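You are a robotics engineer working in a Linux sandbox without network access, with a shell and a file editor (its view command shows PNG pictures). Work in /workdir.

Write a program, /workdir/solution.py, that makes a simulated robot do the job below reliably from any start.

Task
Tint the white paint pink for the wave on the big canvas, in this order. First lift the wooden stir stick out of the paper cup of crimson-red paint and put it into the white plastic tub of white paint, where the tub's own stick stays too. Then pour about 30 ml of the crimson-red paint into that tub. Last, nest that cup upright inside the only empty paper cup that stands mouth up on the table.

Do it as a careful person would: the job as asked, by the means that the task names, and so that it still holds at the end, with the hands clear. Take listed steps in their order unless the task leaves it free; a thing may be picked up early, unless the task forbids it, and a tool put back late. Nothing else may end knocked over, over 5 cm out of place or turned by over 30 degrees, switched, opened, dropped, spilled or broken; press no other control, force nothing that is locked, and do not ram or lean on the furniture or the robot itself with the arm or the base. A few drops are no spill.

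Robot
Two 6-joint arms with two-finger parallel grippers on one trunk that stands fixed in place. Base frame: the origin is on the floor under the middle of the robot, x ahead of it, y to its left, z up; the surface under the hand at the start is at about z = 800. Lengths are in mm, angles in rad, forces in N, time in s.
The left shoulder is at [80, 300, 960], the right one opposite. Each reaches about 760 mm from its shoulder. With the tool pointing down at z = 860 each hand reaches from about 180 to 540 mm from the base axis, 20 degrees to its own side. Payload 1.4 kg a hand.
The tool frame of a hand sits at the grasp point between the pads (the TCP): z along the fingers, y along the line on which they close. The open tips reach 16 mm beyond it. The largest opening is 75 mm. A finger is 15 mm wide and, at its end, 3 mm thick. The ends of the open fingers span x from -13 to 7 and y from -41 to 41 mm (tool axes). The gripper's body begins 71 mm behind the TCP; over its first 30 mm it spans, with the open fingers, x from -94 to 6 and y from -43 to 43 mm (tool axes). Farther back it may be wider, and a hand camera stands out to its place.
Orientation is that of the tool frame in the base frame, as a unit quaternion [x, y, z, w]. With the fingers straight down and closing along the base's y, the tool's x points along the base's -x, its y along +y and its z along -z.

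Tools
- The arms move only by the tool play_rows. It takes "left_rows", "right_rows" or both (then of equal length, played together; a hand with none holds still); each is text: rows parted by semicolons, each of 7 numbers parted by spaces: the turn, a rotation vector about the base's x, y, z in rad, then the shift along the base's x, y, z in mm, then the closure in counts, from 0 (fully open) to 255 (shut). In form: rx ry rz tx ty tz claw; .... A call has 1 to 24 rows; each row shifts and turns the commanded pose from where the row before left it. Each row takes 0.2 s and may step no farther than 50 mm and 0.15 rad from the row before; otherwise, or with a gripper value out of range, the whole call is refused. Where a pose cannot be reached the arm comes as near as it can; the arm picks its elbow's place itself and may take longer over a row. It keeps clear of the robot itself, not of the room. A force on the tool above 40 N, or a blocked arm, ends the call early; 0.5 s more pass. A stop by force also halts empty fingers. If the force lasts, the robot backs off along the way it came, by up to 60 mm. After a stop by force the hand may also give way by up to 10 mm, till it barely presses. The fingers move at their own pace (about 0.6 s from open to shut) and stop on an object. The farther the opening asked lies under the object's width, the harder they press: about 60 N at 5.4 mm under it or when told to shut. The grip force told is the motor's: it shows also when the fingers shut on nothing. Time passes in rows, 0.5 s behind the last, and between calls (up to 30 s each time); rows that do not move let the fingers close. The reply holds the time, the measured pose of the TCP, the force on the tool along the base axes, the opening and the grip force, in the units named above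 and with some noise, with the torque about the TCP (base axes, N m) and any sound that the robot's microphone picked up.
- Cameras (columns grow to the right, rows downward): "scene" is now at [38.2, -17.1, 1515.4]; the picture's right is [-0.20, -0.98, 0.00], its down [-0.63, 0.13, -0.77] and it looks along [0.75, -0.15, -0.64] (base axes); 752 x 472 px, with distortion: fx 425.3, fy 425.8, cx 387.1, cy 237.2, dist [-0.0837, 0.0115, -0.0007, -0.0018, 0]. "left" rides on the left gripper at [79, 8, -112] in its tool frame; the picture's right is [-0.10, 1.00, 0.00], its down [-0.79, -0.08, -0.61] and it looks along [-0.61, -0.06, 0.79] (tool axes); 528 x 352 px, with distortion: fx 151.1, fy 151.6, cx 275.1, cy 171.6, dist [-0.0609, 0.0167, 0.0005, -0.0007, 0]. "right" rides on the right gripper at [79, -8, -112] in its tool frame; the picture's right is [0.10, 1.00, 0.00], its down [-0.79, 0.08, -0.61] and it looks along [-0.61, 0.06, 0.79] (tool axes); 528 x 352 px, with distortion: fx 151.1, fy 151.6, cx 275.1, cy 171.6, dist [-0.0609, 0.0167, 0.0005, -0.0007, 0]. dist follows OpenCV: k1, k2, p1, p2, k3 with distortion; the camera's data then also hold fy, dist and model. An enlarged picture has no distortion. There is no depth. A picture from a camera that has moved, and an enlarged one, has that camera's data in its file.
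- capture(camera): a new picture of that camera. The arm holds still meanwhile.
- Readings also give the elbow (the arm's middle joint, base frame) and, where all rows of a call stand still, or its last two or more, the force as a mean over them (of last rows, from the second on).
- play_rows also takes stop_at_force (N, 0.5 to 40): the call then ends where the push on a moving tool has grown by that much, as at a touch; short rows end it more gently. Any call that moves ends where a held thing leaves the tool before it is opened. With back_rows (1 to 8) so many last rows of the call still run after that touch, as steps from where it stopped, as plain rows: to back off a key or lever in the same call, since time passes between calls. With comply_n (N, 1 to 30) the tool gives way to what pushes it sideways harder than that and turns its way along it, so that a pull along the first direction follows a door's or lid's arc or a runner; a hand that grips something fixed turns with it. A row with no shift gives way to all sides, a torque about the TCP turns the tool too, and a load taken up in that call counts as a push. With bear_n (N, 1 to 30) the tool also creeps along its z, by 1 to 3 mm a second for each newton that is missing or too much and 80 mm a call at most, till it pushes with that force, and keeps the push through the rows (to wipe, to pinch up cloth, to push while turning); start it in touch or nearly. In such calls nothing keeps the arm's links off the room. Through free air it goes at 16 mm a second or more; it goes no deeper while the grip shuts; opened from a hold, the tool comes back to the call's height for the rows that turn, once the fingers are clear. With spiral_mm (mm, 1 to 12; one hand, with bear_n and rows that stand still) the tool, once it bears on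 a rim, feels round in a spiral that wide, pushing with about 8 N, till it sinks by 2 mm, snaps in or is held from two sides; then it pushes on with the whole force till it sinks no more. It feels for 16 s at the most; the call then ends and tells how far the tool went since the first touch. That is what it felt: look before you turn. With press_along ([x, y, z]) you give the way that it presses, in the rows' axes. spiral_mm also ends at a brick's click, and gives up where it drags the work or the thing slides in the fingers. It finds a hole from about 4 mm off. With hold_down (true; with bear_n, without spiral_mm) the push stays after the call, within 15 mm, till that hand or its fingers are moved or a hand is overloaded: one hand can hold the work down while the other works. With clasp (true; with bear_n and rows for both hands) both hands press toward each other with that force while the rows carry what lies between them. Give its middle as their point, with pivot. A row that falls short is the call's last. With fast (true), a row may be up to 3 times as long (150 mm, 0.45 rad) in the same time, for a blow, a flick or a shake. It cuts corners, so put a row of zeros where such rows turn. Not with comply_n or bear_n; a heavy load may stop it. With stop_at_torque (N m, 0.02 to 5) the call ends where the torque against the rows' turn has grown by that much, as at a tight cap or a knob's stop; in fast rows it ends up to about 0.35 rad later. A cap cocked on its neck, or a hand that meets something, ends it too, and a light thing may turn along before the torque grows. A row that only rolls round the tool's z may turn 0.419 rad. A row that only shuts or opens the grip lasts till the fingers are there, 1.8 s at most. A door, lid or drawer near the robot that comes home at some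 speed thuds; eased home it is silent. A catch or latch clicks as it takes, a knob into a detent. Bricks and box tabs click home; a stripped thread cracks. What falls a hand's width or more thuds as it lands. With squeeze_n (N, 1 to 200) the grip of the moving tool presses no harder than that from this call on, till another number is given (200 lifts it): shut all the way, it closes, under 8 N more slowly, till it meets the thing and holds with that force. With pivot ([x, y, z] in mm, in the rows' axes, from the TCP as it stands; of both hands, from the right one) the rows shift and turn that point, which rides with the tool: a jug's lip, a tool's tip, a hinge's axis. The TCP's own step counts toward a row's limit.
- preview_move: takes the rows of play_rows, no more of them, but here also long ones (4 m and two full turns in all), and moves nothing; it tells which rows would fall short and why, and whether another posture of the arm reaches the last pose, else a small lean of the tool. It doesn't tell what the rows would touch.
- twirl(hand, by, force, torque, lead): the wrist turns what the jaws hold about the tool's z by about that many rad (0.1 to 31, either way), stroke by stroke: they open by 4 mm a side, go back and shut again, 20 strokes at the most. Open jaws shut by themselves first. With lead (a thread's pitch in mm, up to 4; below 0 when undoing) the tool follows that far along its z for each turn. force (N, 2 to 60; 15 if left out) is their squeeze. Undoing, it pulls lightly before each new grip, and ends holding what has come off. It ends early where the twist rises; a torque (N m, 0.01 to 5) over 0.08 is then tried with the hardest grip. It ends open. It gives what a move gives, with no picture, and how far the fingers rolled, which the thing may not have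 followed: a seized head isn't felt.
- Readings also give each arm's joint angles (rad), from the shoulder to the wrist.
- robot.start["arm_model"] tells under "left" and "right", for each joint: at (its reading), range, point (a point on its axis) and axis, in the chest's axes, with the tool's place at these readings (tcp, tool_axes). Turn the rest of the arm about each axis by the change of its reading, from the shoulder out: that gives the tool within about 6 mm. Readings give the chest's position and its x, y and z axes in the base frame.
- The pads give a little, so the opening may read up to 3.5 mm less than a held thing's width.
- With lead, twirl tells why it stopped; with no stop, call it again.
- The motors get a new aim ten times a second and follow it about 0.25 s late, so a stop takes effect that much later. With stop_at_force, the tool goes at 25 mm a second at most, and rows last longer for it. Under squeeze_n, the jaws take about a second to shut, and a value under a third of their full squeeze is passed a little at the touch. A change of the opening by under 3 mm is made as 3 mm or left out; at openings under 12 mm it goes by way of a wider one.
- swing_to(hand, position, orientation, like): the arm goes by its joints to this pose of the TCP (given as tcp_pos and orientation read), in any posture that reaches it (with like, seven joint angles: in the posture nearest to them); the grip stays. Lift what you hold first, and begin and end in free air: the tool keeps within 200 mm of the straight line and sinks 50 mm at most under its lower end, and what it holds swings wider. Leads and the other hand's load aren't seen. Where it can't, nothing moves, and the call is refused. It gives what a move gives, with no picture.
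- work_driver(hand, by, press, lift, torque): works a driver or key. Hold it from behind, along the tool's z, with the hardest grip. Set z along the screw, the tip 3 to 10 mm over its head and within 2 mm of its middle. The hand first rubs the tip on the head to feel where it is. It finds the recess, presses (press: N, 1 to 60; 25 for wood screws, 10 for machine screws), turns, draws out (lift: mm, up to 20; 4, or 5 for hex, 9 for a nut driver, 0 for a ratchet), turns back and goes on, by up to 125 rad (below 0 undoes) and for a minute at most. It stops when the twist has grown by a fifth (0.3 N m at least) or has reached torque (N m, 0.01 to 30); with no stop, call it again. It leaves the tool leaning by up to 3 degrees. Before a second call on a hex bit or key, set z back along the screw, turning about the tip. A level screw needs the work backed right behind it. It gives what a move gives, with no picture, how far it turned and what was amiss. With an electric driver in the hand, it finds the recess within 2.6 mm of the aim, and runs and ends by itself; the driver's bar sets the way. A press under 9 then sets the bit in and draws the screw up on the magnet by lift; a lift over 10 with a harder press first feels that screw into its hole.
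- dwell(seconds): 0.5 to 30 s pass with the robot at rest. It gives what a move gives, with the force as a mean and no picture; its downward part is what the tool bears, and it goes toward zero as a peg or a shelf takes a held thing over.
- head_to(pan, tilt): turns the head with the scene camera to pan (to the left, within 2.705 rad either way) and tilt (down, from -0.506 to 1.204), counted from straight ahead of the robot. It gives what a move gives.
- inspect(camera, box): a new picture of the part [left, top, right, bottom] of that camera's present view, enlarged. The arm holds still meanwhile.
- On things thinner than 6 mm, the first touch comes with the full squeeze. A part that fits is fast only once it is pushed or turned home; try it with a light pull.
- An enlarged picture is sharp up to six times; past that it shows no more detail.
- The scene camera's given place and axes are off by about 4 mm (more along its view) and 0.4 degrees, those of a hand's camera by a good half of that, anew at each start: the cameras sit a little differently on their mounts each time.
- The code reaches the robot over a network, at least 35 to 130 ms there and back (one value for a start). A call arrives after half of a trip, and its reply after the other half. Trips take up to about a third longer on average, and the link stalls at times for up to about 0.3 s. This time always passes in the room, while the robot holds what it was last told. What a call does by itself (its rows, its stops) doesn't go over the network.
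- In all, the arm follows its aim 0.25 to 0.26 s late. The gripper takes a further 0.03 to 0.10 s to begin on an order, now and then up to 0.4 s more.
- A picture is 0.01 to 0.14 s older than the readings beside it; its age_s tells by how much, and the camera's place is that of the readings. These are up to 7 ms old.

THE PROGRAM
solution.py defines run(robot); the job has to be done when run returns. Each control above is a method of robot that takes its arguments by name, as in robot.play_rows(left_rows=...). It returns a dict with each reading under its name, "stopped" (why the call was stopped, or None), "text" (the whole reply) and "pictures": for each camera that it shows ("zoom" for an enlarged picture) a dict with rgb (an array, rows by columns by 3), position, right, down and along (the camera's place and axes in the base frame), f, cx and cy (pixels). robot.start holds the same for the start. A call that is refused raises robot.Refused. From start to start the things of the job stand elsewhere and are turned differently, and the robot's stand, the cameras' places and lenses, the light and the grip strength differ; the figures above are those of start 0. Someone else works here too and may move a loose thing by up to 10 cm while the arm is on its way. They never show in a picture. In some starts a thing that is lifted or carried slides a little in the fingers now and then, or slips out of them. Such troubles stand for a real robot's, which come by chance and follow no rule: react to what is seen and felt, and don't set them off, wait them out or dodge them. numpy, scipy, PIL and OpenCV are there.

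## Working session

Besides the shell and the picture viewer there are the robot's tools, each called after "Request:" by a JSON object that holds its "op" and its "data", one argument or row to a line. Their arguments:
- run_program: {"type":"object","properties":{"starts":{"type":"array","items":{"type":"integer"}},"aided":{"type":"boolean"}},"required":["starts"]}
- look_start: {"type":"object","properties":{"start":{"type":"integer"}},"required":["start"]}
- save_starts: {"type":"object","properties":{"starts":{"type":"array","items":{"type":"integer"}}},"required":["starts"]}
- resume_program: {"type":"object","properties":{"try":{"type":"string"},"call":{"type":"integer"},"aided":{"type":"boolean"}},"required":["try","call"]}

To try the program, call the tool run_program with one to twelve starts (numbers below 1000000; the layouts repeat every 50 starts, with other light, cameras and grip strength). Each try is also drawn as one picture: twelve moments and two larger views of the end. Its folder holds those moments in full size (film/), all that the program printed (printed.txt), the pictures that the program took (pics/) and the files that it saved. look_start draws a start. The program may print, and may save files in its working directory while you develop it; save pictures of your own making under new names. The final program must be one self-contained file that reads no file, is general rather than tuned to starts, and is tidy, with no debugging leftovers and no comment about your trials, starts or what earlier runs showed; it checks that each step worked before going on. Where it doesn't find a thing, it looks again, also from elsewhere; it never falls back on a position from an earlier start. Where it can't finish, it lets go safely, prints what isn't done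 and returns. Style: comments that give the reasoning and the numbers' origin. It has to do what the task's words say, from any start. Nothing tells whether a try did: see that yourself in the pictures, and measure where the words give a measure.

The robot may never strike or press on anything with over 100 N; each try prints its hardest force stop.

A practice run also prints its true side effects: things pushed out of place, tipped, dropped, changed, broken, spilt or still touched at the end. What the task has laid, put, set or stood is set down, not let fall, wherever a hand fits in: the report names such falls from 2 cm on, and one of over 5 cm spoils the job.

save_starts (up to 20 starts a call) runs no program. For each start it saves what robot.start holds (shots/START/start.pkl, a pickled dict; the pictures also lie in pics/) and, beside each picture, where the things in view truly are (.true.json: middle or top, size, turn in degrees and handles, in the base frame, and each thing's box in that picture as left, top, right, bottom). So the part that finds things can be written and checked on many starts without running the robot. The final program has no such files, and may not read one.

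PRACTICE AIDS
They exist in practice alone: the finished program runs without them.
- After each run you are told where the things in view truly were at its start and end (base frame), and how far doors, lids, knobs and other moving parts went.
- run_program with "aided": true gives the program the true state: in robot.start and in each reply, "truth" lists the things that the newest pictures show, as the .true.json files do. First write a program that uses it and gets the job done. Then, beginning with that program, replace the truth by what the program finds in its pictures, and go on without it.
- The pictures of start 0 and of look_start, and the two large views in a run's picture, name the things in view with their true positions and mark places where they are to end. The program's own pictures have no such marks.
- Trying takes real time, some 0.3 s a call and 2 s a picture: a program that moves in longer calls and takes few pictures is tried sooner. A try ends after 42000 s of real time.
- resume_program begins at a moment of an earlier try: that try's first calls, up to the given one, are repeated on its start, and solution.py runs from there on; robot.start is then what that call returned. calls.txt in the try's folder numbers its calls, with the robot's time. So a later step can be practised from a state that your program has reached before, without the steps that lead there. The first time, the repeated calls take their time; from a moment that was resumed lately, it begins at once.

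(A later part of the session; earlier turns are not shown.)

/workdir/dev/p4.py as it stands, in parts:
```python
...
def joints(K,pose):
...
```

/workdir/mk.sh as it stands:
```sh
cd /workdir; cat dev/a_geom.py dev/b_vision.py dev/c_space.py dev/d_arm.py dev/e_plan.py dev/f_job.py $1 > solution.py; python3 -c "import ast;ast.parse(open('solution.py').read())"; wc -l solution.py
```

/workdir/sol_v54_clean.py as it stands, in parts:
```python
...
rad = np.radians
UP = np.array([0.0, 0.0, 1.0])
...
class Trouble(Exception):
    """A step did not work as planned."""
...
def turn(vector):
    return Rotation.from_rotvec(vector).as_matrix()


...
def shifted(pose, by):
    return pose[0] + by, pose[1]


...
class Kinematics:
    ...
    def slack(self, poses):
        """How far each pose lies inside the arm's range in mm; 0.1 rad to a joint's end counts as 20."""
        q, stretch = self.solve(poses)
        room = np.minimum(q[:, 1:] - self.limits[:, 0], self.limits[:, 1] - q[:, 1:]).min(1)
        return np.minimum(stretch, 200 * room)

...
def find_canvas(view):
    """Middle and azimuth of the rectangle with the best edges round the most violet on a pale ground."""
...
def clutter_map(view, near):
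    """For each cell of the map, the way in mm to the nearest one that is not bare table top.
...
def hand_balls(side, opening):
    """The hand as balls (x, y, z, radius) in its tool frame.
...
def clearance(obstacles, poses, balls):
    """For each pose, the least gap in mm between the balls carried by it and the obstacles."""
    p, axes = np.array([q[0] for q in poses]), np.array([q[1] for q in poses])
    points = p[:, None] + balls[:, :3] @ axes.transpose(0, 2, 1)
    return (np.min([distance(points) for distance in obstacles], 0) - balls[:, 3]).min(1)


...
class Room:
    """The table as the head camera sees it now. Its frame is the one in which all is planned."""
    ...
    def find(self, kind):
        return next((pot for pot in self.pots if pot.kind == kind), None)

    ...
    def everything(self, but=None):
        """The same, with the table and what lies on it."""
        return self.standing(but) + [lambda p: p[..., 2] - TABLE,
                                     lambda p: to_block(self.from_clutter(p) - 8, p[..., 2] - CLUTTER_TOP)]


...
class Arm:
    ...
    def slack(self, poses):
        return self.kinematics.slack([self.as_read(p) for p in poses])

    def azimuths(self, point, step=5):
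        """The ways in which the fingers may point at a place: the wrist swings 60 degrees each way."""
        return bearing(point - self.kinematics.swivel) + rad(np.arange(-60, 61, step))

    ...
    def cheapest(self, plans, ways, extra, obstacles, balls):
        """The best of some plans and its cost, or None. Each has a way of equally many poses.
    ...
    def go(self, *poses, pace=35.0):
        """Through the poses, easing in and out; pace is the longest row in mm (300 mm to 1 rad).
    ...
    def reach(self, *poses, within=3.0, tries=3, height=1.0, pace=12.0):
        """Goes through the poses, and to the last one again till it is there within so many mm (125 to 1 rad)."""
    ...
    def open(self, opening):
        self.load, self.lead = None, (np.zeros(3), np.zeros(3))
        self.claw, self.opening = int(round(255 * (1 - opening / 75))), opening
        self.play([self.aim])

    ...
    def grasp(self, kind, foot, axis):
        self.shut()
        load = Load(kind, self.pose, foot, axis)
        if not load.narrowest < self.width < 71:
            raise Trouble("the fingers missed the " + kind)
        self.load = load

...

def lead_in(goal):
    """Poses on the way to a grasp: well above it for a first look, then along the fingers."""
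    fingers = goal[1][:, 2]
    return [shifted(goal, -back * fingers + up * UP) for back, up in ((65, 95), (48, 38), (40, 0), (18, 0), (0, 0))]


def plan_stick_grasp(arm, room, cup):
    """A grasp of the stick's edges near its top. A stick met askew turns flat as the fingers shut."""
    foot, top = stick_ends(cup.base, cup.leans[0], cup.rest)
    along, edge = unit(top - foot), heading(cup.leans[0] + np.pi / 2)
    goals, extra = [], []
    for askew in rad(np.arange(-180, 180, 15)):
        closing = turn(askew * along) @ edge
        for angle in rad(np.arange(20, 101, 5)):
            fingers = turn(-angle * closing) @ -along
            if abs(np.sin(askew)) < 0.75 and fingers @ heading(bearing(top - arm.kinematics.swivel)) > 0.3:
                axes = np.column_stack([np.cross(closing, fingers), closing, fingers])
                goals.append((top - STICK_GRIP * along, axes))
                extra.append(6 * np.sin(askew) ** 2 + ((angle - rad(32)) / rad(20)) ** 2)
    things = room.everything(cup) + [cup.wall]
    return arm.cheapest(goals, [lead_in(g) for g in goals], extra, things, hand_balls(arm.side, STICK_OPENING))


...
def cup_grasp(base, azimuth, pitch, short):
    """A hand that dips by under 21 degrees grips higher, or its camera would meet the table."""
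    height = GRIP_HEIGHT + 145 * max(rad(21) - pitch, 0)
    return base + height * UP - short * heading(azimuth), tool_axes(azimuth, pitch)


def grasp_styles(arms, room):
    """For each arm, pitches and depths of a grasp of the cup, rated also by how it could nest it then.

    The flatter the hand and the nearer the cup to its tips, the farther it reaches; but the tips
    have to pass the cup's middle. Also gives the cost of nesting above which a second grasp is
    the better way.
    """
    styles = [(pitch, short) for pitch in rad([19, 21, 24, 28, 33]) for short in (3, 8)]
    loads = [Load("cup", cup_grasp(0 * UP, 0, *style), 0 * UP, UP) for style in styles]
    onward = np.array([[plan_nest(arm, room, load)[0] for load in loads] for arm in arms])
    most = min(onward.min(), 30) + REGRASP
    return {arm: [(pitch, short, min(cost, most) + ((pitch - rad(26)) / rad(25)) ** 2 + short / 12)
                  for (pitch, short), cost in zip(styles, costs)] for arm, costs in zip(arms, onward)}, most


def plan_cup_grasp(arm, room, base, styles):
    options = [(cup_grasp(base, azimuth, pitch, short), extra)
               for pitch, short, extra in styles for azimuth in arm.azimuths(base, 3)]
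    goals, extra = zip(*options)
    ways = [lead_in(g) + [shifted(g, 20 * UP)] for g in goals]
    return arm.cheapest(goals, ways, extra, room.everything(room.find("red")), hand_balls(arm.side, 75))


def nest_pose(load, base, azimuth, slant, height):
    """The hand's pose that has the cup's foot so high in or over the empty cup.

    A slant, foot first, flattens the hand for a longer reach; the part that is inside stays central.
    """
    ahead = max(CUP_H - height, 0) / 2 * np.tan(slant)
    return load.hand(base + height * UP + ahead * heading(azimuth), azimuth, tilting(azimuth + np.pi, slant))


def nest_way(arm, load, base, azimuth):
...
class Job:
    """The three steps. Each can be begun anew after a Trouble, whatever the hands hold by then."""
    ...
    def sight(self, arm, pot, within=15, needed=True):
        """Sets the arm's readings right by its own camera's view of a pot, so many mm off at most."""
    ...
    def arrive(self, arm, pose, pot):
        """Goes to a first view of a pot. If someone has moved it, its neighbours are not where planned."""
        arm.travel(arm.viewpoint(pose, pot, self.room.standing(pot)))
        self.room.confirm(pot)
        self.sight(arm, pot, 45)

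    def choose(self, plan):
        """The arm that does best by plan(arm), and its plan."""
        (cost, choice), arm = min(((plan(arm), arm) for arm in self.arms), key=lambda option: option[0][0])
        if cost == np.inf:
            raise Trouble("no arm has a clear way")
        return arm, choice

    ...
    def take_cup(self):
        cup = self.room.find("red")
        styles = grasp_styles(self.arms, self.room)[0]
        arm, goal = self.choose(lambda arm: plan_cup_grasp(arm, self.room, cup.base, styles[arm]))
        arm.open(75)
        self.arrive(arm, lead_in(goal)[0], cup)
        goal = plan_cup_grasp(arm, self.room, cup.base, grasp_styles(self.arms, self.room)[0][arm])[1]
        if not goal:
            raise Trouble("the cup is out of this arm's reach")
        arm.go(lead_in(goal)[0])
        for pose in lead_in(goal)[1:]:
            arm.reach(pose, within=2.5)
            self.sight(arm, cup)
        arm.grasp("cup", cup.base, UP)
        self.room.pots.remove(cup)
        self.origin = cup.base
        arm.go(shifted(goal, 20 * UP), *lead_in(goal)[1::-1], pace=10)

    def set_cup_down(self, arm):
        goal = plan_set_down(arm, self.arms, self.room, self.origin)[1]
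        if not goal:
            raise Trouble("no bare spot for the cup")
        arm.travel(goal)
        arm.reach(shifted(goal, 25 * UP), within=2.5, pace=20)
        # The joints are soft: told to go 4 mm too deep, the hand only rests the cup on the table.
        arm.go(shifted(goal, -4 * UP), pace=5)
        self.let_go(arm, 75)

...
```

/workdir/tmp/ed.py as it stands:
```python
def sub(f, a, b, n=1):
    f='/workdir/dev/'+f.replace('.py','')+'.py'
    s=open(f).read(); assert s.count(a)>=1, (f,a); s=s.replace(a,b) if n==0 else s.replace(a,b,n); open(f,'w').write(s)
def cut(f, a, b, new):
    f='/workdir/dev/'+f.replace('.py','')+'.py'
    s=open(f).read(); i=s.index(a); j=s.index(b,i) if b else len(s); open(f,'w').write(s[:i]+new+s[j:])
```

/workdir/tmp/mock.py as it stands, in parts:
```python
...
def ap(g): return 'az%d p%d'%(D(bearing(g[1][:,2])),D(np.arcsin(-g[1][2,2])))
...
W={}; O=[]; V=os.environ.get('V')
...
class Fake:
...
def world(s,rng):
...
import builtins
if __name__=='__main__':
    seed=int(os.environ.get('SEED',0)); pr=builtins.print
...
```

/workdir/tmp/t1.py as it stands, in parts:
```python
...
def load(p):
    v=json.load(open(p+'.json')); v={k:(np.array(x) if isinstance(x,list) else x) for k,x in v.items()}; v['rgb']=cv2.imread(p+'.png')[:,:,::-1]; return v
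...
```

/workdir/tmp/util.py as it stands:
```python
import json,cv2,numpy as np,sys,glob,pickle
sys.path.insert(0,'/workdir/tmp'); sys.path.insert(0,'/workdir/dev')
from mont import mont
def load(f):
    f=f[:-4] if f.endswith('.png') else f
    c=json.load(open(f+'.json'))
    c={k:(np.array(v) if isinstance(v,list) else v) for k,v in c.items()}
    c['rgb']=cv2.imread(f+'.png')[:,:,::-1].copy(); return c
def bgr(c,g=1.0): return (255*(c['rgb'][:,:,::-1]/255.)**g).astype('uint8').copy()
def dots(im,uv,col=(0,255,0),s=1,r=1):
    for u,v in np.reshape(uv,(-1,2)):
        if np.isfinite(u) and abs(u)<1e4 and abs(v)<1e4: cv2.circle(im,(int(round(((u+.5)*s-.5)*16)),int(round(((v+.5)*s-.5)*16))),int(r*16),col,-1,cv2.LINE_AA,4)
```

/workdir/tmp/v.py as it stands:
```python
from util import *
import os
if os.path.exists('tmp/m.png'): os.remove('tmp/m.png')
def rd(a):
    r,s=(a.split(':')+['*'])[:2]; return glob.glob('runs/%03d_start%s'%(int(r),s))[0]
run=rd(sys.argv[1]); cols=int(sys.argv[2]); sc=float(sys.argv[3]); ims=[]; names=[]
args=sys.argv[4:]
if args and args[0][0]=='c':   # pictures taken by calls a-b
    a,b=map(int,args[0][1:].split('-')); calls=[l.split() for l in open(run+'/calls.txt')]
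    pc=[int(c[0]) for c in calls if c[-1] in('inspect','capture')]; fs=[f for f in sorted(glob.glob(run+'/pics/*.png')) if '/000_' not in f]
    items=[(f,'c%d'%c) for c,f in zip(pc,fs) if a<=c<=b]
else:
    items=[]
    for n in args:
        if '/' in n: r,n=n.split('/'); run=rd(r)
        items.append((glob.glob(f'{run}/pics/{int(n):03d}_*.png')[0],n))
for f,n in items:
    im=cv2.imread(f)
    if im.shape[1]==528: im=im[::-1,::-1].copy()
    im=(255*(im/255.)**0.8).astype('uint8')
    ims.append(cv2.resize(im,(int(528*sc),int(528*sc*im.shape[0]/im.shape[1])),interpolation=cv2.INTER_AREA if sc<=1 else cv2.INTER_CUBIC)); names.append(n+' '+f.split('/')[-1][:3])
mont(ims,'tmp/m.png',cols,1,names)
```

View /workdir/runs/054_start40/film.png

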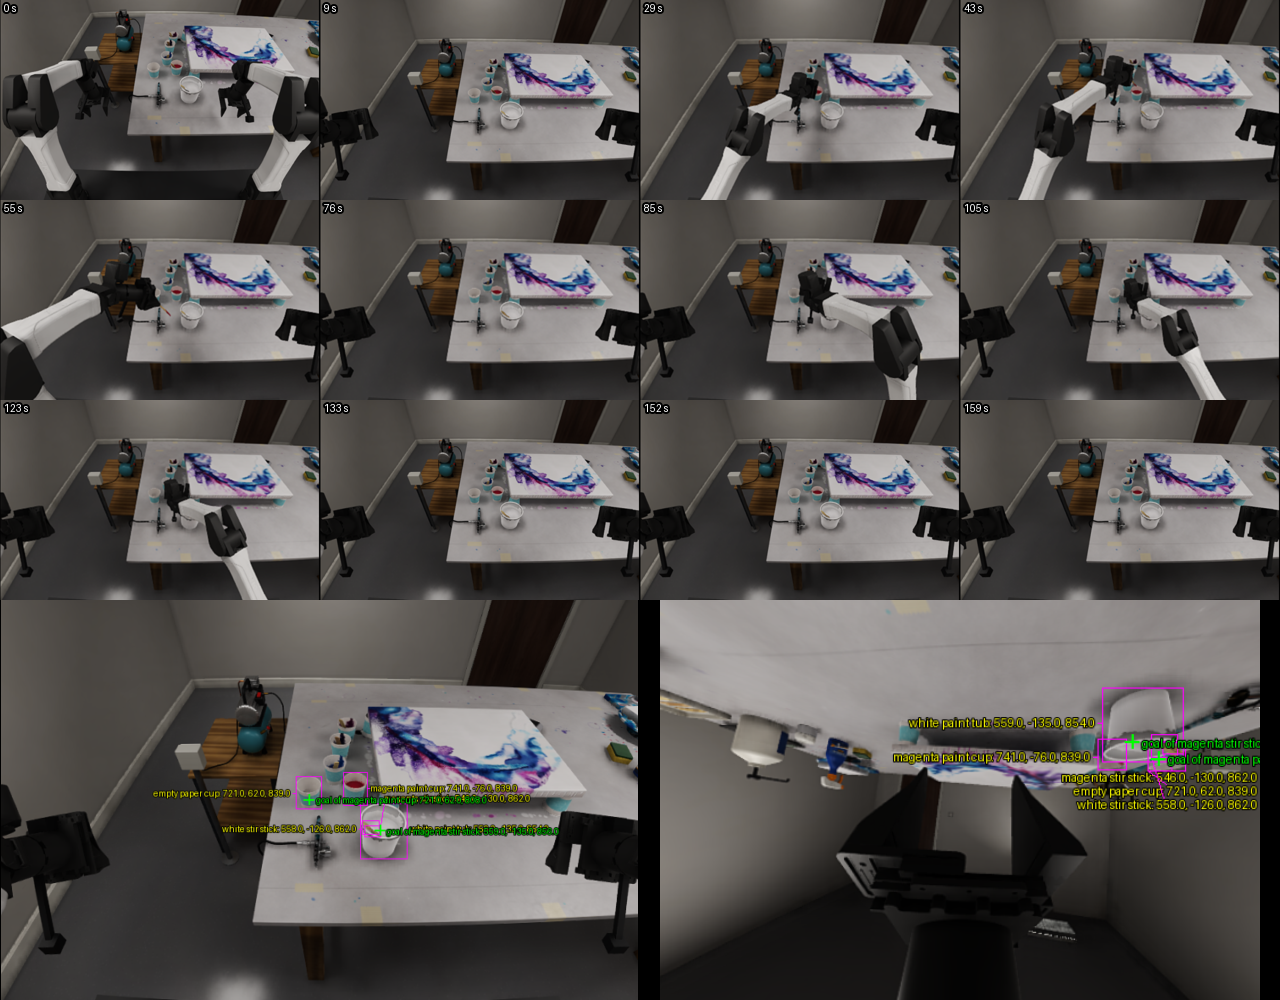

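```bash
cd /workdir; sh mk.sh dev/z_dbg.py; head -62 dev/z_dbg.py; python3 tmp/v.py 54:40 3 0.8 c61-73
```

```text
1723 solution.py


# ======== development only
import json as _json, traceback as _tb
np.set_printoptions(suppress=True, precision=1, linewidth=200)
_log = open('log.txt', 'w'); _short = []; _T = {}; _n = [0]
def L(*a): print('%3d' % _n[0], *a, file=_log, flush=True)
def P(*a): L(*a); _short.append(' '.join(str(x) for x in a))
_D = lambda a: np.round(np.degrees(a), 1)
def _ap(g): return '%s az%.0f p%.0f' % (g[0], _D(bearing(g[1][:, 2])), _D(np.arcsin(-g[1][2, 2])))
class _Spy:
    def __init__(s, r): s._r = r; s.start = r.start; s.Refused = r.Refused
    def __getattr__(s, k):
        f = getattr(s._r, k)
        def g(**kw):
            r = f(**kw); _n[0] += 1
            for t in r.get('truth') or []:
                if isinstance(t, dict) and 'centre' in t and 'upturned' not in t['name']:
                    o = _T.get(t['name'])
                    if t['name'] == 'magenta paint cup':
                        _T['cup'] = t
                        if k == 'dwell' and kw['seconds'] > 3: _T['tilt'] = t['tilt']
                    if o and np.linalg.norm(np.subtract(o['centre'], t['centre'])) > 2.5: L('   TRUTH', t['name'], t['centre'], t.get('yaw'), t.get('tilt'), t.get('foot_top_z'))
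                    if not o or np.linalg.norm(np.subtract(o['centre'], t['centre'])) > 2.5: _T[t['name']] = t
            if r.get('stopped'): P('STOPPED', r['stopped'])
            x = [q for q in r if q not in s.start and 'joints allow' not in q and q != 'truth' and 'mean' not in q and 'times' not in q and q != 'taken']
            if x: L('   NOTE', {k: str(r[k])[:150] for k in x})
            return r
        return g
def _wrap(cls, name, after):
    f = getattr(cls, name)
    def g(s, *a, **k):
        r = f(s, *a, **k); after(r, s, *a, **k); return r
    setattr(cls, name, g)
_wrap(Arm, 'reach', lambda r, s, *p, **k: L('reach', s.side[0], _ap(p[-1]), 'miss', s.pose[0] - p[-1][0], 'tw', _D(turn_vector(s.pose[1] @ p[-1][1].T)), 'lead', s.lead[0], 'slack %.0f' % s.slack([s.pose])[0]))
_wrap(Arm, 'correct', lambda r, s, seen, ax, base: L('  sight', seen - base, 'ax', _D(ax[:2]), 'off', s.offset, 'twist', _D(turn_vector(s.twist)), 'tcp-base', s.pose[0] - base))
_wrap(Arm, 'calibrate', lambda r, s: L('mount', s.mount))
_wrap(Arm, 'shut', lambda r, s: (L if s.load else P)('shut', s.side[0], s.width, _ap(s.pose)))
_wrap(Job, 'check_load', lambda r, s, a: L('  load', a.load.kind, a.load.foot, _D(np.arcsin(a.load.axis[1:])), 'w', a.width))
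_wrap(Job, 'survey', lambda r, s, *k: L('survey', [(p.kind, p.base[:2].round().tolist(), _D(p.leans).tolist(), p.level and round(float(p.level), 1), int(getattr(p, 'wood', 0))) for p in s.room.pots]))
_G = []
_cr = crease
def crease(*a):
    r = _cr(*a); _G.append(r); return r
_m = Job.meter
def _meter(s, *a):
    _G.clear(); r = _m(s, *a); P('meter: paint %.0f poured %.0f tilt %.1f (nom %.1f) true %s' % (s.paint, s.poured, _D(r), _D(a[-1]) - 6, _T.get('cup', {}).get('tilt')), *[g and int(round((g - np.median([x for x in _G if x][:3])) * ML_PER_MM / RUNNING_HIGH)) for g in _G]); return r
Job.meter = _meter
_wrap(Job, 'pour', lambda r, s: P('poured %.1f' % s.poured))
_J = open('joints.txt', 'w'); _pl = Arm.play
def _play(s, cmds, **o):
    before = s.kinematics.solve([s.read])[0][0]; cb = s.kinematics.solve([s.command])[0][0]
    _pl(s, cmds, **o)
    q, st = s.kinematics.solve([cmds[-1], s.read])
    print(_json.dumps(dict(n=_n[0], side=s.side, load=s.load and s.load.kind, rows=len(cmds), before=before.tolist(), cb=cb.tolist(), cmd=q[0].tolist(), read=q[1].tolist(), stretch=st.tolist(), ways=s.ways.tolist(), lead=np.r_[s.lead].tolist(), cp=cmds[-1][0].tolist(), rp=s.read[0].tolist(), goal=_T.get('goal'), j=s.reply[s.side + '_joint angles'], short=s.command is s.read)), file=_J, flush=True)
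Arm.play = _play
_af = Arm.against_friction
def _against(s, pose, b, a): _T['goal'] = [pose[0].tolist(), a.tolist()]; return _af(s, pose, b, a)
Arm.against_friction = _against
_rel = Arm.open
def _release(s, o):
    if s.load: f, a = s.load.place(s.pose); P('release', s.load.kind, f, 'tilt', _D(np.arccos(a[2])))
```

Request:
{"op": "run_program", "data": {
  "starts": [40],
  "aided": true
}}

```text
start 40: the program ran to its end; ended at 170 s after 124 calls; force stops 0; side effects: none; picture: runs/055_start40/film.png
truly, at the start (base frame, mm): magenta stir stick middle [725.0, -62.0, 867.0], turned 148.0 degrees; white paint tub middle [560.0, -135.0, 854.0], turned 90.0 degrees; magenta paint cup middle [743.0, -73.0, 839.0], turned 90.0 degrees; empty paper cup middle [721.0, 62.0, 839.0], turned -99.0 degrees; white stir stick middle [557.0, -126.0, 861.0], turned 109.0 degrees; airbrush middle [572.0, 42.0, 808.0], turned 179.0 degrees; upturned paper cup middle [704.0, -178.0, 839.0], turned -50.0 degrees
truly, at the end (base frame, mm): magenta stir stick middle [544.0, -130.0, 863.0], turned 110.0 degrees; white paint tub middle [560.0, -135.0, 854.0], turned 90.0 degrees; magenta paint cup middle [741.0, -75.0, 839.0], turned 94.0 degrees; empty paper cup middle [721.0, 62.0, 839.0], turned -99.0 degrees; white stir stick middle [558.0, -126.0, 861.0], turned 109.0 degrees
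truly, parts that move: airbrush trigger slides from 0 (shut) to 3 (open) mm: -0 at the start, -0 to -0 on the way, -0 at the end
Setback: the right arm fell short
Setback: no arm has a clear way
Setback: no arm has a clear way
Setback: no arm has a clear way
Setback: no arm has a clear way
Not done: the paint is not poured; the cup is not nested
shut l 14.8 [689.3 -44.1 907.5] az-32 p20
release stick [ 536.  -150.2  807. ] tilt 12.2
TROUBLE 80 the right arm fell short
TROUBLE 92 no arm has a clear way
TROUBLE 100 no arm has a clear way
TROUBLE 108 no arm has a clear way
TROUBLE 116 no arm has a clear way
peak MB 212 limit (-1, -1) (-1, -1)
```

View /workdir/tmp/m.png

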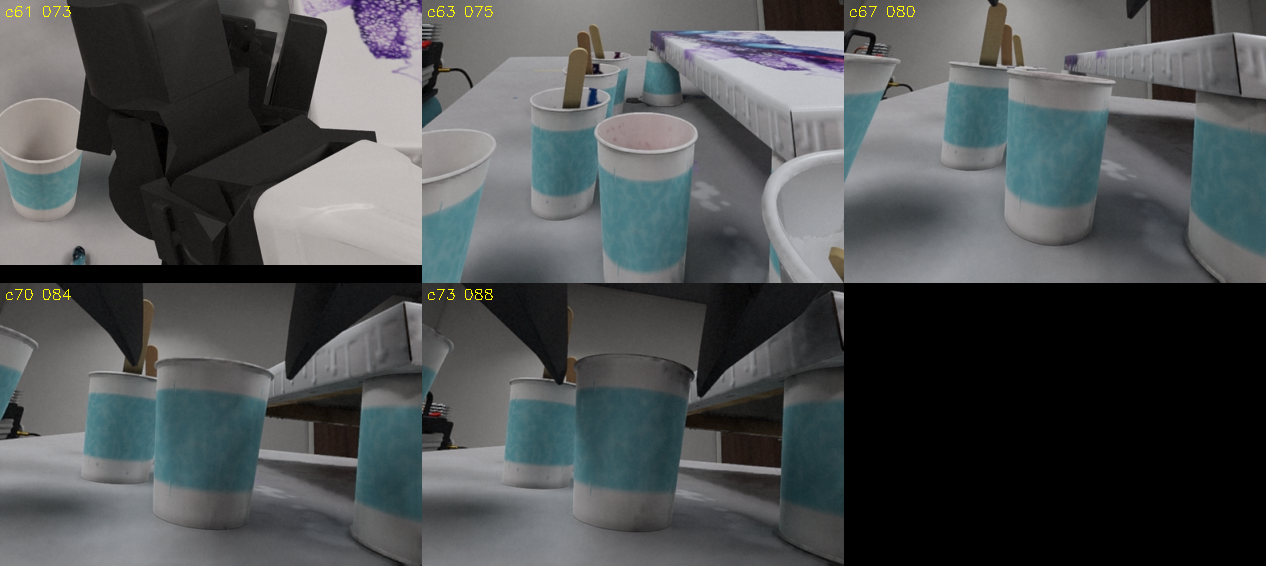

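```bash
cd /workdir; sed -n '/release stick/,$p' runs/055_start40/log.txt | cut -c1-260; python3 - <<'E'
import json,numpy as np
np.set_printoptions(suppress=True,precision=1,linewidth=220)
for l in open('runs/055_start40/joints.txt'):
    d=json.loads(l)
    if 60<=d['n']<=84: print(d['n'],d['side'][0],d['rows'],'cp',np.array(d['cp']),'rp',np.array(d['rp']),'goal',np.array(d['goal'][0]),'st',np.array(d['stretch']),'lead',np.array(d['lead'][:3]),'dq',1e3*(np.array(d['cmd'])-d['read']),d['short'])
E
```

```text
 49 release stick [ 536.  -150.2  807. ] tilt 12.2
 50    TRUTH magenta stir stick [541.0, -128.0, 864.0] 107.0 54 [803.0, 925.0]
 52    TRUTH magenta stir stick [543.0, -130.0, 864.0] 109.0 52 [804.0, 923.0]
 58 survey [('other', [821.0, -17.0], [184.0], 46.9, 0), ('red', [735.0, -74.0], [], 45.6, 0), ('empty', [714.0, 62.0], [], 25.4, 0), ('other', [947.0, -38.0], [166.0], 40.9, 0), ('tub', [551.0, -136.0], [144.0, 114.0], 63.4, 468)]
 58 survey [('other', [821.0, -17.0], [184.0], 46.9, 0), ('red', [735.0, -74.0], [], 45.6, 0), ('empty', [714.0, 62.0], [], 25.4, 0), ('other', [947.0, -38.0], [166.0], 40.9, 0), ('tub', [551.0, -136.0], [144.0, 114.0], 63.4, 468)]
 58 survey [('other', [821.0, -17.0], [184.0], 46.9, 0), ('red', [735.0, -74.0], [], 45.6, 0), ('empty', [714.0, 62.0], [], 25.4, 0), ('other', [947.0, -38.0], [166.0], 40.9, 0), ('tub', [551.0, -136.0], [144.0, 114.0], 63.4, 468)]
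 63   sight [  5.6 -13.3  -6.4] ax [1.4 3.9] off [-10.6  -0.6   5. ] twist [ 3.9 -1.4  0. ] tcp-base [-151.9   27.1  206.3]
 67 reach r [682.7 -63.3 921.7] az-12 p19 miss [-1.6 -0.2 -3.5] tw [-0.2  0.6  0. ] lead [ 1.3 -0.9  3.8] slack 30
 69   sight [ 1.  -1.2  2. ] ax [ 0.3 -0.3] off [-12.2   1.3   2.7] twist [ 3.5 -1.7  0. ] tcp-base [-55.5  12.2 116. ]
 71 reach r [690.1 -64.8 881.1] az-12 p19 miss [-0.4 -0.5 -1.2] tw [-0.2  0.4  0.1] lead [-0.1 -1.4 -2.6] slack 29
 73   sight [ 0.2 -0.  -1.1] ax [ 0.3 -0.1] off [-12.8   1.4   3.6] twist [ 3.5 -1.9  0. ] tcp-base [-45.8   8.7  81.2]
 75 reach r [710.5 -69.  873.9] az-12 p19 miss [-0.1 -0.3 -2. ] tw [-0.2  0.3 -0.1] lead [ 1.  -1.3 -0.4] slack 12
 77   sight [0.7 0.8 0.3] ax [-0.1  0.1] off [-13.4   0.4   3.3] twist [ 3.5 -1.8  0. ] tcp-base [-25.1   3.7  71.9]
 80 TROUBLE 80 the right arm fell short
 83    TRUTH magenta paint cup [741.0, -75.0, 839.0] 94.0 0 [800.0, 878.0]
 92 survey [('other', [821.0, -17.0], [186.0], 40.0, 0), ('red', [733.0, -76.0], [], 45.5, 0), ('empty', [714.0, 62.0], [], 27.0, 0), ('other', [947.0, -38.0], [166.0], 41.0, 0), ('tub', [551.0, -136.0], [146.0, 112.0], 63.8, 469)]
 92 survey [('other', [821.0, -17.0], [186.0], 40.0, 0), ('red', [733.0, -76.0], [], 45.5, 0), ('empty', [714.0, 62.0], [], 27.0, 0), ('other', [947.0, -38.0], [166.0], 41.0, 0), ('tub', [551.0, -136.0], [146.0, 112.0], 63.8, 469)]
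 92 TROUBLE 92 no arm has a clear way
100 survey [('other', [821.0, -17.0], [186.0], 46.9, 0), ('red', [733.0, -76.0], [], 45.5, 0), ('empty', [714.0, 61.0], [], 23.4, 0), ('other', [947.0, -38.0], [166.0], 41.0, 0), ('tub', [551.0, -136.0], [144.0, 114.0], 63.7, 467)]
100 survey [('other', [821.0, -17.0], [186.0], 46.9, 0), ('red', [733.0, -76.0], [], 45.5, 0), ('empty', [714.0, 61.0], [], 23.4, 0), ('other', [947.0, -38.0], [166.0], 41.0, 0), ('tub', [551.0, -136.0], [144.0, 114.0], 63.7, 467)]
100 TROUBLE 100 no arm has a clear way
108 survey [('red', [733.0, -76.0], [], 45.5, 0), ('other', [821.0, -17.0], [186.0], 46.9, 0), ('empty', [714.0, 62.0], [], 23.9, 0), ('other', [947.0, -38.0], [166.0], 41.0, 0), ('tub', [551.0, -136.0], [144.0], 63.8, 467)]
108 survey [('red', [733.0, -76.0], [], 45.5, 0), ('other', [821.0, -17.0], [186.0], 46.9, 0), ('empty', [714.0, 62.0], [], 23.9, 0), ('other', [947.0, -38.0], [166.0], 41.0, 0), ('tub', [551.0, -136.0], [144.0], 63.8, 467)]
108 TROUBLE 108 no arm has a clear way
116 survey [('other', [821.0, -17.0], [186.0], 46.9, 0), ('red', [733.0, -76.0], [], 45.5, 0), ('empty', [714.0, 62.0], [], 22.4, 0), ('other', [947.0, -38.0], [166.0], 40.9, 0), ('tub', [551.0, -136.0], [144.0, 112.0], 63.9, 467)]
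116 survey [('other', [821.0, -17.0], [186.0], 46.9, 0), ('red', [733.0, -76.0], [], 45.5, 0), ('empty', [714.0, 62.0], [], 22.4, 0), ('other', [947.0, -38.0], [166.0], 40.9, 0), ('tub', [551.0, -136.0], [144.0, 112.0], 63.9, 467)]
116 TROUBLE 116 no arm has a clear way
124 survey [('other', [821.0, -17.0], [186.0], 40.0, 0), ('red', [733.0, -76.0], [], 45.5, 0), ('empty', [714.0, 62.0], [], 23.4, 0), ('other', [947.0, -38.0], [166.0], 40.9, 0), ('tub', [551.0, -136.0], [144.0, 112.0], 63.7, 468)]
124 peak MB 212 limit (-1, -1) (-1, -1)
60 r 17 cp [593.5 -43.8 997.5] rp [ 593.8  -46.4 1001.6] goal [ 593.5  -45.2 1001.5] st [81.3 81.7] lead [0. 0. 0.] dq [ 5.8 11.2 -3.1 -3.5 -7.6 -2.7] False
64 r 9 cp [678.6 -59.7 972.9] rp [677.4 -59.  979.1] goal [677.6 -59.5 979.2] st [26.5 26.7] lead [-0.2  1.  -0. ] dq [ -2.4  11.8  -3.2  -1.1   5.8 -13.4] False
65 r 9 cp [692.8 -63.8 905.3] rp [691.6 -61.6 913.8] goal [693.4 -62.7 916.6] st [31.3 30.5] lead [-0.2  1.  -0. ] dq [ -4.5  11.9   9.2 -18.9   6.2 -11.5] False
66 r 2 cp [696.9 -63.3 914.6] rp [694.8 -61.3 918.2] goal [693.4 -62.7 916.6] st [29.5 29.7] lead [1.2 0.1 2.2] dq [ -4.6   9.2  -2.4  -9.3   5.7 -12.4] False
67 r 2 cp [692.6 -66.1 921.4] rp [691.8 -62.9 913.1] goal [693.4 -62.7 916.6] st [31.3 30.4] lead [ 0. -1.  1.] dq [ -5.2 -18.5  10.3  -4.8   5.6 -14.8] False
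70 r 6 cp [705.7 -67.8 877.8] rp [704.2 -65.5 886.4] goal [702.4 -66.1 878.4] st [28.3 29. ] lead [ 1.3 -0.9  3.8] dq [-5.2 18.3 -8.2 -1.3  7.1 -6.2] False
71 r 2 cp [702.7 -68.8 868.9] rp [702.  -66.6 877.2] goal [702.4 -66.1 878.4] st [28.  28.6] lead [-0.1 -1.4 -2.6] dq [-4.2 16.3 -7.5  3.2  3.6  2.7] False
74 r 11 cp [723.2 -73.6 860.5] rp [721.9 -70.4 867.6] goal [723.3 -70.3 870.4] st [11.9 12.8] lead [-0.1 -1.4 -2.6] dq [ -6.5  17.6 -15.8   9.    9.7  -9.9] False
75 r 2 cp [724.4 -73.6 862.7] rp [723.2 -70.6 868.4] goal [723.3 -70.3 870.4] st [11.7 11.7] lead [ 1.  -1.3 -0.4] dq [ -6.2   9.1  -0.7  -3.3  11.  -10.6] False
78 r 22 cp [742.8 -75.5 859.2] rp [734.  -74.3 868. ] goal [740.6 -72.8 864.8] st [-1.5  6.2] lead [ 1.  -1.3 -0.4] dq [  -8.4  167.5 -310.9  148.6   10.    -9. ] False
79 r 11 cp [746.4 -75.1 854.2] rp [732.3 -74.9 863.8] goal [740.6 -72.8 864.8] st [-7.5  7.4] lead [ 6.3 -0.1 -2.9] dq [  -9.7  179.9 -338.6  174.9    5.8   -5. ] False
80 r 14 cp [747.1 -73.4 855. ] rp [731.3 -75.2 861.3] goal [740.6 -72.8 864.8] st [-9.1  8.2] lead [ 7.   1.6 -2.1] dq [  -7.   184.2 -356.7  185.3   -1.6   -1. ] False
81 l 1 cp [ 329.8  421.4 1050.2] rp [ 329.9  420.7 1050.5] goal [740.6 -72.8 864.8] st [201.1 202.6] lead [0. 0. 0.] dq [ 3.3  7.5 -7.2  7.9 -2.5  2.6] False
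82 r 1 cp [731.6 -78.5 855. ] rp [731.2 -75.2 861.2] goal [740.6 -72.8 864.8] st [7.1 8.3] lead [0. 0. 0.] dq [ -3.6  21.1 -27.   19.8  -4.6   0.8] False
83 r 19 cp [688.9 -65.4 897.6] rp [688.9 -67.6 886.5] goal [689.5 -67.  891.1] st [38.9 37.6] lead [0. 0. 0.] dq [  3.1 -21.6  12.9 -13.8  -3.3   8.4] False
84 r 11 cp [685.7 -67.  990.4] rp [686.5 -68.2 992.7] goal [686.1 -68.7 996.3] st [14.2 14.3] lead [0. 0. 0.] dq [ 2.   2.9 -0.5  3.9  0.9  0. ] False
```

```bash
cd /workdir; export OMP_NUM_THREADS=1 OPENBLAS_NUM_THREADS=1; sed -n 80,120p tmp/mock.py; cat > tmp/far.py <<'E'
from mock import *
world(33,np.random.default_rng([33,0])); job=Job(Fake(pickle.load(open('shots/33/start.pkl','rb'))))
sc=sorted(glob.glob('runs/055_start40/pics/*scene.png'))[2]; v=load(sc)
B=lambda x,y:np.array([x,y,800.])
W['canvas']=find_canvas(v); W['clutter']=clutter_map(v,B(551,-136)); print(sc,W['canvas'])
W['pots']=[['red',B(735,-74),[]],['empty',B(714,62),[]],['tub',B(551,-136),list(rad([144,114]))],['other',B(821,-17),[rad(184)]],['other',B(947,-38),[rad(166)]]]
room=Room(None); job.room=room; cup=room.find('red'); arm=job.arms[1]
arm.offset=np.array([-13.4,.4,3.3]); arm.twist=turn(rad([3.5,-1.8,0]))
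if __name__=='__main__':
  ob=room.everything(cup); names=['canvas']+[n for p in room.pots if p is not cup for n in [p.kind]+[p.kind+'stick']*len(p.leans)]+['table','clutter']
  balls=hand_balls('right',75)
  for pitch in (15,17,19,21,24):
    for az in (-15,-12,-9,-6,-3,0,3):
        g=cup_grasp(cup.base,rad(az),rad(pitch),8); way=lead_in(g)+[shifted(g,20*UP)]
        G=np.array([clearance([o],way,balls) for o in ob]); G2=G[:-2]
        print(pitch,az,'slack',arm.slack(way),'gap',G2.min(0),[names[i] for i in G2.argmin(0)],'table',G[-2].min().round(),'clutter',G[-1].min().round())
E
python3 tmp/far.py
```

```text
def _cl(s,arm):
    if os.environ.get('SLIDE') and W['rng'].random()<0.2:
        l=arm.load; t=turn([0,rad(W['rng'].uniform(-10,10)),0]); ax=t@l.axis; f=t@l.foot-W['rng'].uniform(0,4)*ax
        arm.load=Load(l.kind,(np.zeros(3),np.eye(3)),f,ax); say('slide')
Job.check_load=_cl
def _t(s,arm,tub,pose,tilt,last):
    arm.go(*[pose(t) for t in np.linspace(tilt,last,5)]); W['level']=67.5
    p=plan_pour(arm,s.room,last)[1]; say('pour az%d as%d m%d'%(D(p[0]),D(p[1]-p[0]),p[2]) if p else 'pour'); return last
Job.meter=_t
_ji=Job.__init__
def _j(s,r): _ji(s,r); W['job']=s
Job.__init__=_j
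_ti=Trouble.__init__
def _tinit(s,*a):
    f=sys._getframe(1); n=[]
    while f and len(n)<4: n.append('%s:%d'%(f.f_code.co_name,f.f_lineno)); f=f.f_back
    if 'reach so' in a[0]:
        k=sys._getframe(1).f_locals['knots']; km=sys._getframe(1).f_locals['self'].kinematics
        say('@'+'<'.join(n)+str([(p[0],ap(p)) for p in k[-1:]])+str(km.slack(k))+str(np.degrees(km.solve(k[-1:])[0])))
    _ti(s,*a)
Trouble.__init__=_tinit
import builtins
if __name__=='__main__':
    seed=int(os.environ.get('SEED',0)); pr=builtins.print
    for s in map(int,sys.argv[1:]):
        O.clear(); t0=time.time(); world(s,np.random.default_rng([s,seed]))
        print=lambda *a:(pr(*a) if V else O.append(' '.join(map(str,a)).upper()))
        run(Fake(pickle.load(open(f'shots/{s}/start.pkl','rb'))))
        o=[x for i,x in enumerate(O) if x not in O[:i] and not x.startswith('DONE')]
        pr(s,'; '.join(o),'%.0fs'%(time.time()-t0),flush=True)
runs/055_start40/pics/064_scene.png (array([ 876., -444.,    0.]), np.float64(0.0))
15 -15 slack [25. 28. 28. 13.  1. -1.] gap [34. 30.  6. 20. 19. 14.] ['tubstick', 'tub', 'tub', 'tub', 'canvas', 'otherstick'] table 9.0 clutter 14.0
15 -12 slack [33. 36. 35. 19.  6.  5.] gap [24. 22.  4. 16. 16. 16.] ['tubstick', 'tub', 'tub', 'tub', 'canvas', 'otherstick'] table 9.0 clutter 23.0
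15 -9 slack [41. 43. 42. 25. 11. 10.] gap [15. 12.  2. 13. 12. 12.] ['tubstick', 'tub', 'tub', 'tub', 'canvas', 'canvas'] table 9.0 clutter 35.0
15 -6 slack [48. 49. 48. 30. 16. 15.] gap [ 6.  2. -1.  6.  8.  8.] ['tubstick', 'tub', 'tub', 'tub', 'canvas', 'canvas'] table 9.0 clutter 36.0
15 -3 slack [54. 55. 53. 35. 20. 19.] gap [-1. -8. -4. -2.  4.  2.] ['tubstick', 'tub', 'tub', 'tub', 'canvas', 'tub'] table 9.0 clutter 36.0
15 0 slack [59. 60. 58. 39. 24. 22.] gap [ -4. -18. -14. -11.  -2.  -5.] ['tubstick', 'tub', 'tub', 'tub', 'tub', 'tub'] table 9.0 clutter 36.0
15 3 slack [64. 64. 62. 43. 27. 25.] gap [ -2. -14. -18. -19.  -8. -11.] ['tubstick', 'tub', 'tub', 'tub', 'tub', 'tub'] table 9.0 clutter 36.0
17 -15 slack [19. 23. 23.  9. -3. -5.] gap [35. 29.  7. 20. 19. 17.] ['tubstick', 'tub', 'tub', 'tub', 'canvas', 'otherstick'] table 9.0 clutter 14.0
17 -12 slack [28. 31. 30. 15.  2.  1.] gap [25. 22.  5. 17. 15. 16.] ['tubstick', 'tub', 'tub', 'tub', 'canvas', 'canvas'] table 9.0 clutter 23.0
17 -9 slack [35. 38. 37. 21.  7.  6.] gap [16. 12.  2. 13. 11. 12.] ['tubstick', 'tub', 'tub', 'tub', 'canvas', 'canvas'] table 9.0 clutter 30.0
17 -6 slack [42. 44. 43. 26. 12. 10.] gap [ 7.  2. -1.  6.  8.  8.] ['tubstick', 'tub', 'tub', 'tub', 'canvas', 'canvas'] table 9.0 clutter 30.0
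17 -3 slack [48. 50. 49. 31. 16. 14.] gap [ 1. -8. -4. -3.  3.  1.] ['tubstick', 'tub', 'tub', 'tub', 'tub', 'tub'] table 9.0 clutter 30.0
17 0 slack [54. 55. 53. 35. 20. 18.] gap [ -2. -18. -14. -11.  -3.  -6.] ['tubstick', 'tub', 'tub', 'tub', 'tub', 'tub'] table 9.0 clutter 30.0
17 3 slack [58. 59. 58. 38. 23. 21.] gap [  0. -14. -18. -19.  -9. -12.] ['tubstick', 'tub', 'tub', 'tub', 'tub', 'tub'] table 9.0 clutter 30.0
19 -15 slack [13. 18. 18.  4. -8. -9.] gap [36. 28.  7. 21. 18. 18.] ['tubstick', 'tub', 'tub', 'tub', 'canvas', 'otherstick'] table 9.0 clutter 14.0
19 -12 slack [22. 26. 26. 11. -2. -4.] gap [26. 22.  6. 17. 15. 16.] ['tubstick', 'tub', 'tub', 'tub', 'canvas', 'canvas'] table 9.0 clutter 23.0
19 -9 slack [29. 33. 32. 16.  3.  1.] gap [17. 12.  2. 14. 11. 12.] ['tubstick', 'tub', 'tub', 'tub', 'canvas', 'canvas'] table 9.0 clutter 25.0
19 -6 slack [36. 39. 38. 22.  8.  6.] gap [ 9.  2. -1.  6.  7.  8.] ['tubstick', 'tub', 'tub', 'tub', 'canvas', 'tub'] table 9.0 clutter 25.0
19 -3 slack [42. 44. 44. 26. 12. 10.] gap [ 3. -8. -4. -3.  3.  0.] ['tubstick', 'tub', 'tub', 'tub', 'tub', 'tub'] table 9.0 clutter 25.0
19 0 slack [47. 49. 48. 30. 15. 14.] gap [  0. -18. -14. -12.  -4.  -7.] ['tubstick', 'tub', 'tub', 'tub', 'tub', 'tub'] table 9.0 clutter 25.0
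19 3 slack [52. 54. 52. 34. 18. 17.] gap [  2. -14. -18. -20. -10. -13.] ['tubstick', 'tub', 'tub', 'tub', 'tub', 'tub'] table 9.0 clutter 25.0
21 -15 slack [  7.  13.  13.  -0. -12. -14.] gap [37. 27.  8. 22. 18. 19.] ['tubstick', 'tub', 'tub', 'tub', 'canvas', 'canvas'] table 8.0 clutter 14.0
21 -12 slack [16. 20. 21.  6. -7. -8.] gap [28. 22.  7. 18. 14. 16.] ['tubstick', 'tub', 'tub', 'canvas', 'canvas', 'canvas'] table 8.0 clutter 19.0
21 -9 slack [23. 27. 27. 12. -2. -3.] gap [19. 12.  3. 14. 11. 12.] ['tubstick', 'tub', 'tub', 'canvas', 'canvas', 'canvas'] table 8.0 clutter 19.0
21 -6 slack [30. 33. 33. 17.  3.  1.] gap [11.  2. -1.  5.  7.  7.] ['tubstick', 'tub', 'tub', 'tub', 'canvas', 'tub'] table 8.0 clutter 19.0
21 -3 slack [36. 39. 39. 21.  7.  5.] gap [ 5. -8. -4. -3.  2. -0.] ['tubstick', 'tub', 'tub', 'tub', 'tub', 'tub'] table 8.0 clutter 19.0
21 0 slack [41. 44. 43. 25. 11.  9.] gap [  2. -18. -14. -12.  -5.  -7.] ['tubstick', 'tub', 'tub', 'tub', 'tub', 'tub'] table 8.0 clutter 19.0
21 3 slack [46. 48. 47. 29. 14. 12.] gap [  4. -14. -18. -20. -11. -14.] ['tubstick', 'tub', 'tub', 'tub', 'tub', 'tub'] table 8.0 clutter 19.0
24 -15 slack [ -4.   3.   5.  -9. -20. -22.] gap [43. 31.  9. 22. 17. 18.] ['tubstick', 'tub', 'tub', 'canvas', 'canvas', 'otherstick'] table 16.0 clutter 18.0
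24 -12 slack [  4.  10.  12.  -2. -14. -17.] gap [34. 21.  8. 18. 14. 16.] ['tubstick', 'tub', 'tub', 'canvas', 'canvas', 'canvas'] table 16.0 clutter 19.0
24 -9 slack [ 11.  17.  18.   3.  -9. -12.] gap [26. 11.  8. 13. 10. 12.] ['tubstick', 'tub', 'tub', 'tub', 'canvas', 'canvas'] table 16.0 clutter 19.0
24 -6 slack [18. 23. 24.  8. -5. -7.] gap [19.  1.  4.  4.  7.  6.] ['tubstick', 'tub', 'tub', 'tub', 'canvas', 'tub'] table 16.0 clutter 19.0
24 -3 slack [24. 28. 29. 13. -1. -3.] gap [15. -9. -5. -5.  1. -2.] ['tubstick', 'tub', 'tub', 'tub', 'tub', 'tub'] table 16.0 clutter 19.0
24 0 slack [29. 33. 34. 17.  3.  0.] gap [ 13. -19. -15. -13.  -7.  -9.] ['tubstick', 'tub', 'tub', 'tub', 'tub', 'tub'] table 16.0 clutter 19.0
24 3 slack [33. 37. 38. 20.  5.  3.] gap [ 14. -15. -17. -20. -13. -16.] ['tubstick', 'tubstick', 'tub', 'tub', 'tub', 'tub'] table 16.0 clutter 19.0
```

```bash
cd /workdir; export OMP_NUM_THREADS=1 OPENBLAS_NUM_THREADS=1; cp -r dev dev_bak7; python3 tmp/mock.py $(seq 0 2 38) > tmp/mb_even.txt & python3 tmp/mock.py $(seq 1 2 39) > tmp/mb_odd.txt; wait; cd tmp; cat > e2.py <<'E'
from ed import *
cut('e_plan','def lead_in','def plan_stick_grasp','''def lead_in(goal, share=1.0):
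    """Poses on the way to a grasp: well above it for a first look, then along the fingers."""
    back = -share * goal[1][:, 2]
    return [shifted(goal, by * back + up * UP) for by, up in ((65, 95), (48, 38), (40, 0), (18, 0), (0, 0))]


''')
cut('e_plan','def plan_cup_grasp','def nest_pose','''def plan_cup_grasp(arm, room, base, styles):
    """The poses that lead to a grasp, and the one that lifts the cup off the table.

    If something stands close behind the hand, it may come down a quarter nearer to the cup. Under
    7 mm of slack, each mm that is missing is one that the tips get less far round the cup.
    """
    ways, extra = [], []
    for (pitch, short, cost), azimuth in product(styles, arm.azimuths(base, 3)):
        goal = cup_grasp(base, azimuth, pitch, short)
        ways += [lead_in(goal, share) + [shifted(goal, 20 * UP)] for share in (1.0, 0.75)]
        extra += [cost, cost + 8 / short]
    missing = (7 - arm.slack([way[-2] for way in ways])).clip(0)
    things = room.everything(room.find("red"))
    return arm.cheapest(ways, ways, extra + (missing / 4) ** 2, things, hand_balls(arm.side, 75))


''')
sub('e_plan','''    styles = [(pitch, short) for pitch in rad([19, 21, 24, 28, 33]) for short in (3, 8)]
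''','''    styles = [(pitch, short) for pitch in rad([19, 21, 24, 28, 33]) for short in (3, 8)]
''')
sub('e_plan','''    return {arm: [(pitch, short, min(cost, most) + ((pitch - rad(26)) / rad(25)) ** 2 + short / 12)
                  for (pitch, short), cost in zip(styles, costs)] for arm, costs in zip(arms, onward)}, most
''','''    by_rim = [(rad(17), 8, most + 4), (rad(15), 8, most + 7)]       # only to fetch a cup from the reach's end
    return {arm: [(pitch, short, min(cost, most) + ((pitch - rad(26)) / rad(25)) ** 2 + short / 12)
                  for (pitch, short), cost in zip(styles, costs)] + by_rim for arm, costs in zip(arms, onward)}, most
''')
cut('f_job','        arm, goal = self.choose(lambda arm: plan_cup_grasp','    def set_cup_down','''        arm, way = self.choose(lambda arm: plan_cup_grasp(arm, self.room, cup.base, styles[arm]))
        arm.open(75)
        self.arrive(arm, way[0], cup)
        way = plan_cup_grasp(arm, self.room, cup.base, grasp_styles(self.arms, self.room)[0][arm])[1]
        if not way:
            raise Trouble("the cup is out of this arm's reach")
        arm.go(way[0])
        for pose in way[1:-1]:
            arm.reach(pose, within=2.5)
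            self.sight(arm, cup)
        arm.grasp("cup", cup.base, UP)
        self.room.pots.remove(cup)
        self.origin = cup.base
        arm.go(way[-1], way[1], way[0], pace=10)

''')
E
python3 e2.py; cd ..; cat > tmp/far2.py <<'E'
from far import *
for dx in (6,3,0,-3,-6,-9,-12,-15):
    arm.offset=np.array([-13.4+dx,.4,3.3]); st=grasp_styles(job.arms,room)[0][arm]; t=time.time()
    c,w=plan_cup_grasp(arm,room,cup.base,st)
    print(dx,'%.1f'%c,w and (ap(w[-2]),np.linalg.norm(w[2][0]-w[-2][0]).round(),np.linalg.norm((w[-2][0]-cup.base)[:2]).round(),arm.slack(w),clearance(room.everything(cup),w,hand_balls('right',75))),'%.2fs'%(time.time()-t))
E
python3 tmp/far2.py
```

```text
runs/055_start40/pics/064_scene.png (array([ 876., -444.,    0.]), np.float64(0.0))
6 5.3 ('az-11 p19', np.float64(40.0), np.float64(8.0), array([28., 32., 32., 17.,  4.,  2.]), array([25., 21.,  6., 14.,  9., 16.])) 0.18s
3 6.1 ('az-8 p19', np.float64(30.0), np.float64(8.0), array([23., 28., 29., 17.,  7.,  5.]), array([12.,  8.,  6., 13.,  9., 11.])) 0.12s
0 7.5 ('az-8 p19', np.float64(30.0), np.float64(8.0), array([21., 25., 26., 14.,  4.,  2.]), array([12.,  8.,  6., 13.,  9., 11.])) 0.18s
-3 13.3 ('az-8 p17', np.float64(30.0), np.float64(8.0), array([24., 28., 28., 16.,  5.,  4.]), array([12.,  8.,  5., 13.,  9., 11.])) 0.22s
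-6 14.6 ('az-8 p17', np.float64(30.0), np.float64(8.0), array([21., 25., 26., 13.,  3.,  1.]), array([12.,  8.,  5., 13.,  9., 11.])) 0.24s
-9 16.9 ('az-8 p15', np.float64(30.0), np.float64(8.0), array([24., 27., 27., 15.,  4.,  3.]), array([11.,  8.,  5., 12.,  9., 12.])) 0.21s
-12 inf None 0.19s
-15 inf None 0.17s
```

```bash
cd /workdir; export OMP_NUM_THREADS=1 OPENBLAS_NUM_THREADS=1; python3 tmp/mock.py $(seq 0 2 38) > tmp/ma_even.txt & python3 tmp/mock.py $(seq 1 2 39) > tmp/ma_odd.txt; wait; f(){ cat $1_even.txt $1_odd.txt | sort -n | sed -E 's/ [0-9]+s$//; s/stick [lr] az[^;]*; set [^;]*; //'; }; f tmp/mb > tmp/b.txt; f tmp/ma > tmp/a.txt; diff tmp/b.txt tmp/a.txt | grep '^[<>]' | sort -k2,2n -s; grep -c . tmp/a.txt; grep -o '[0-9]*s$' tmp/ma_*.txt | cut -d: -f2 | sort -n | tail -3
```

```text
< 21 cup l az-15 p19; pour az-43 as80 m18; nest az-7 p19 h29 sl0
> 21 cup l az-18 p19; pour az-43 as80 m18; nest az-7 p19 h29 sl0
40
32s
35s
43s
```

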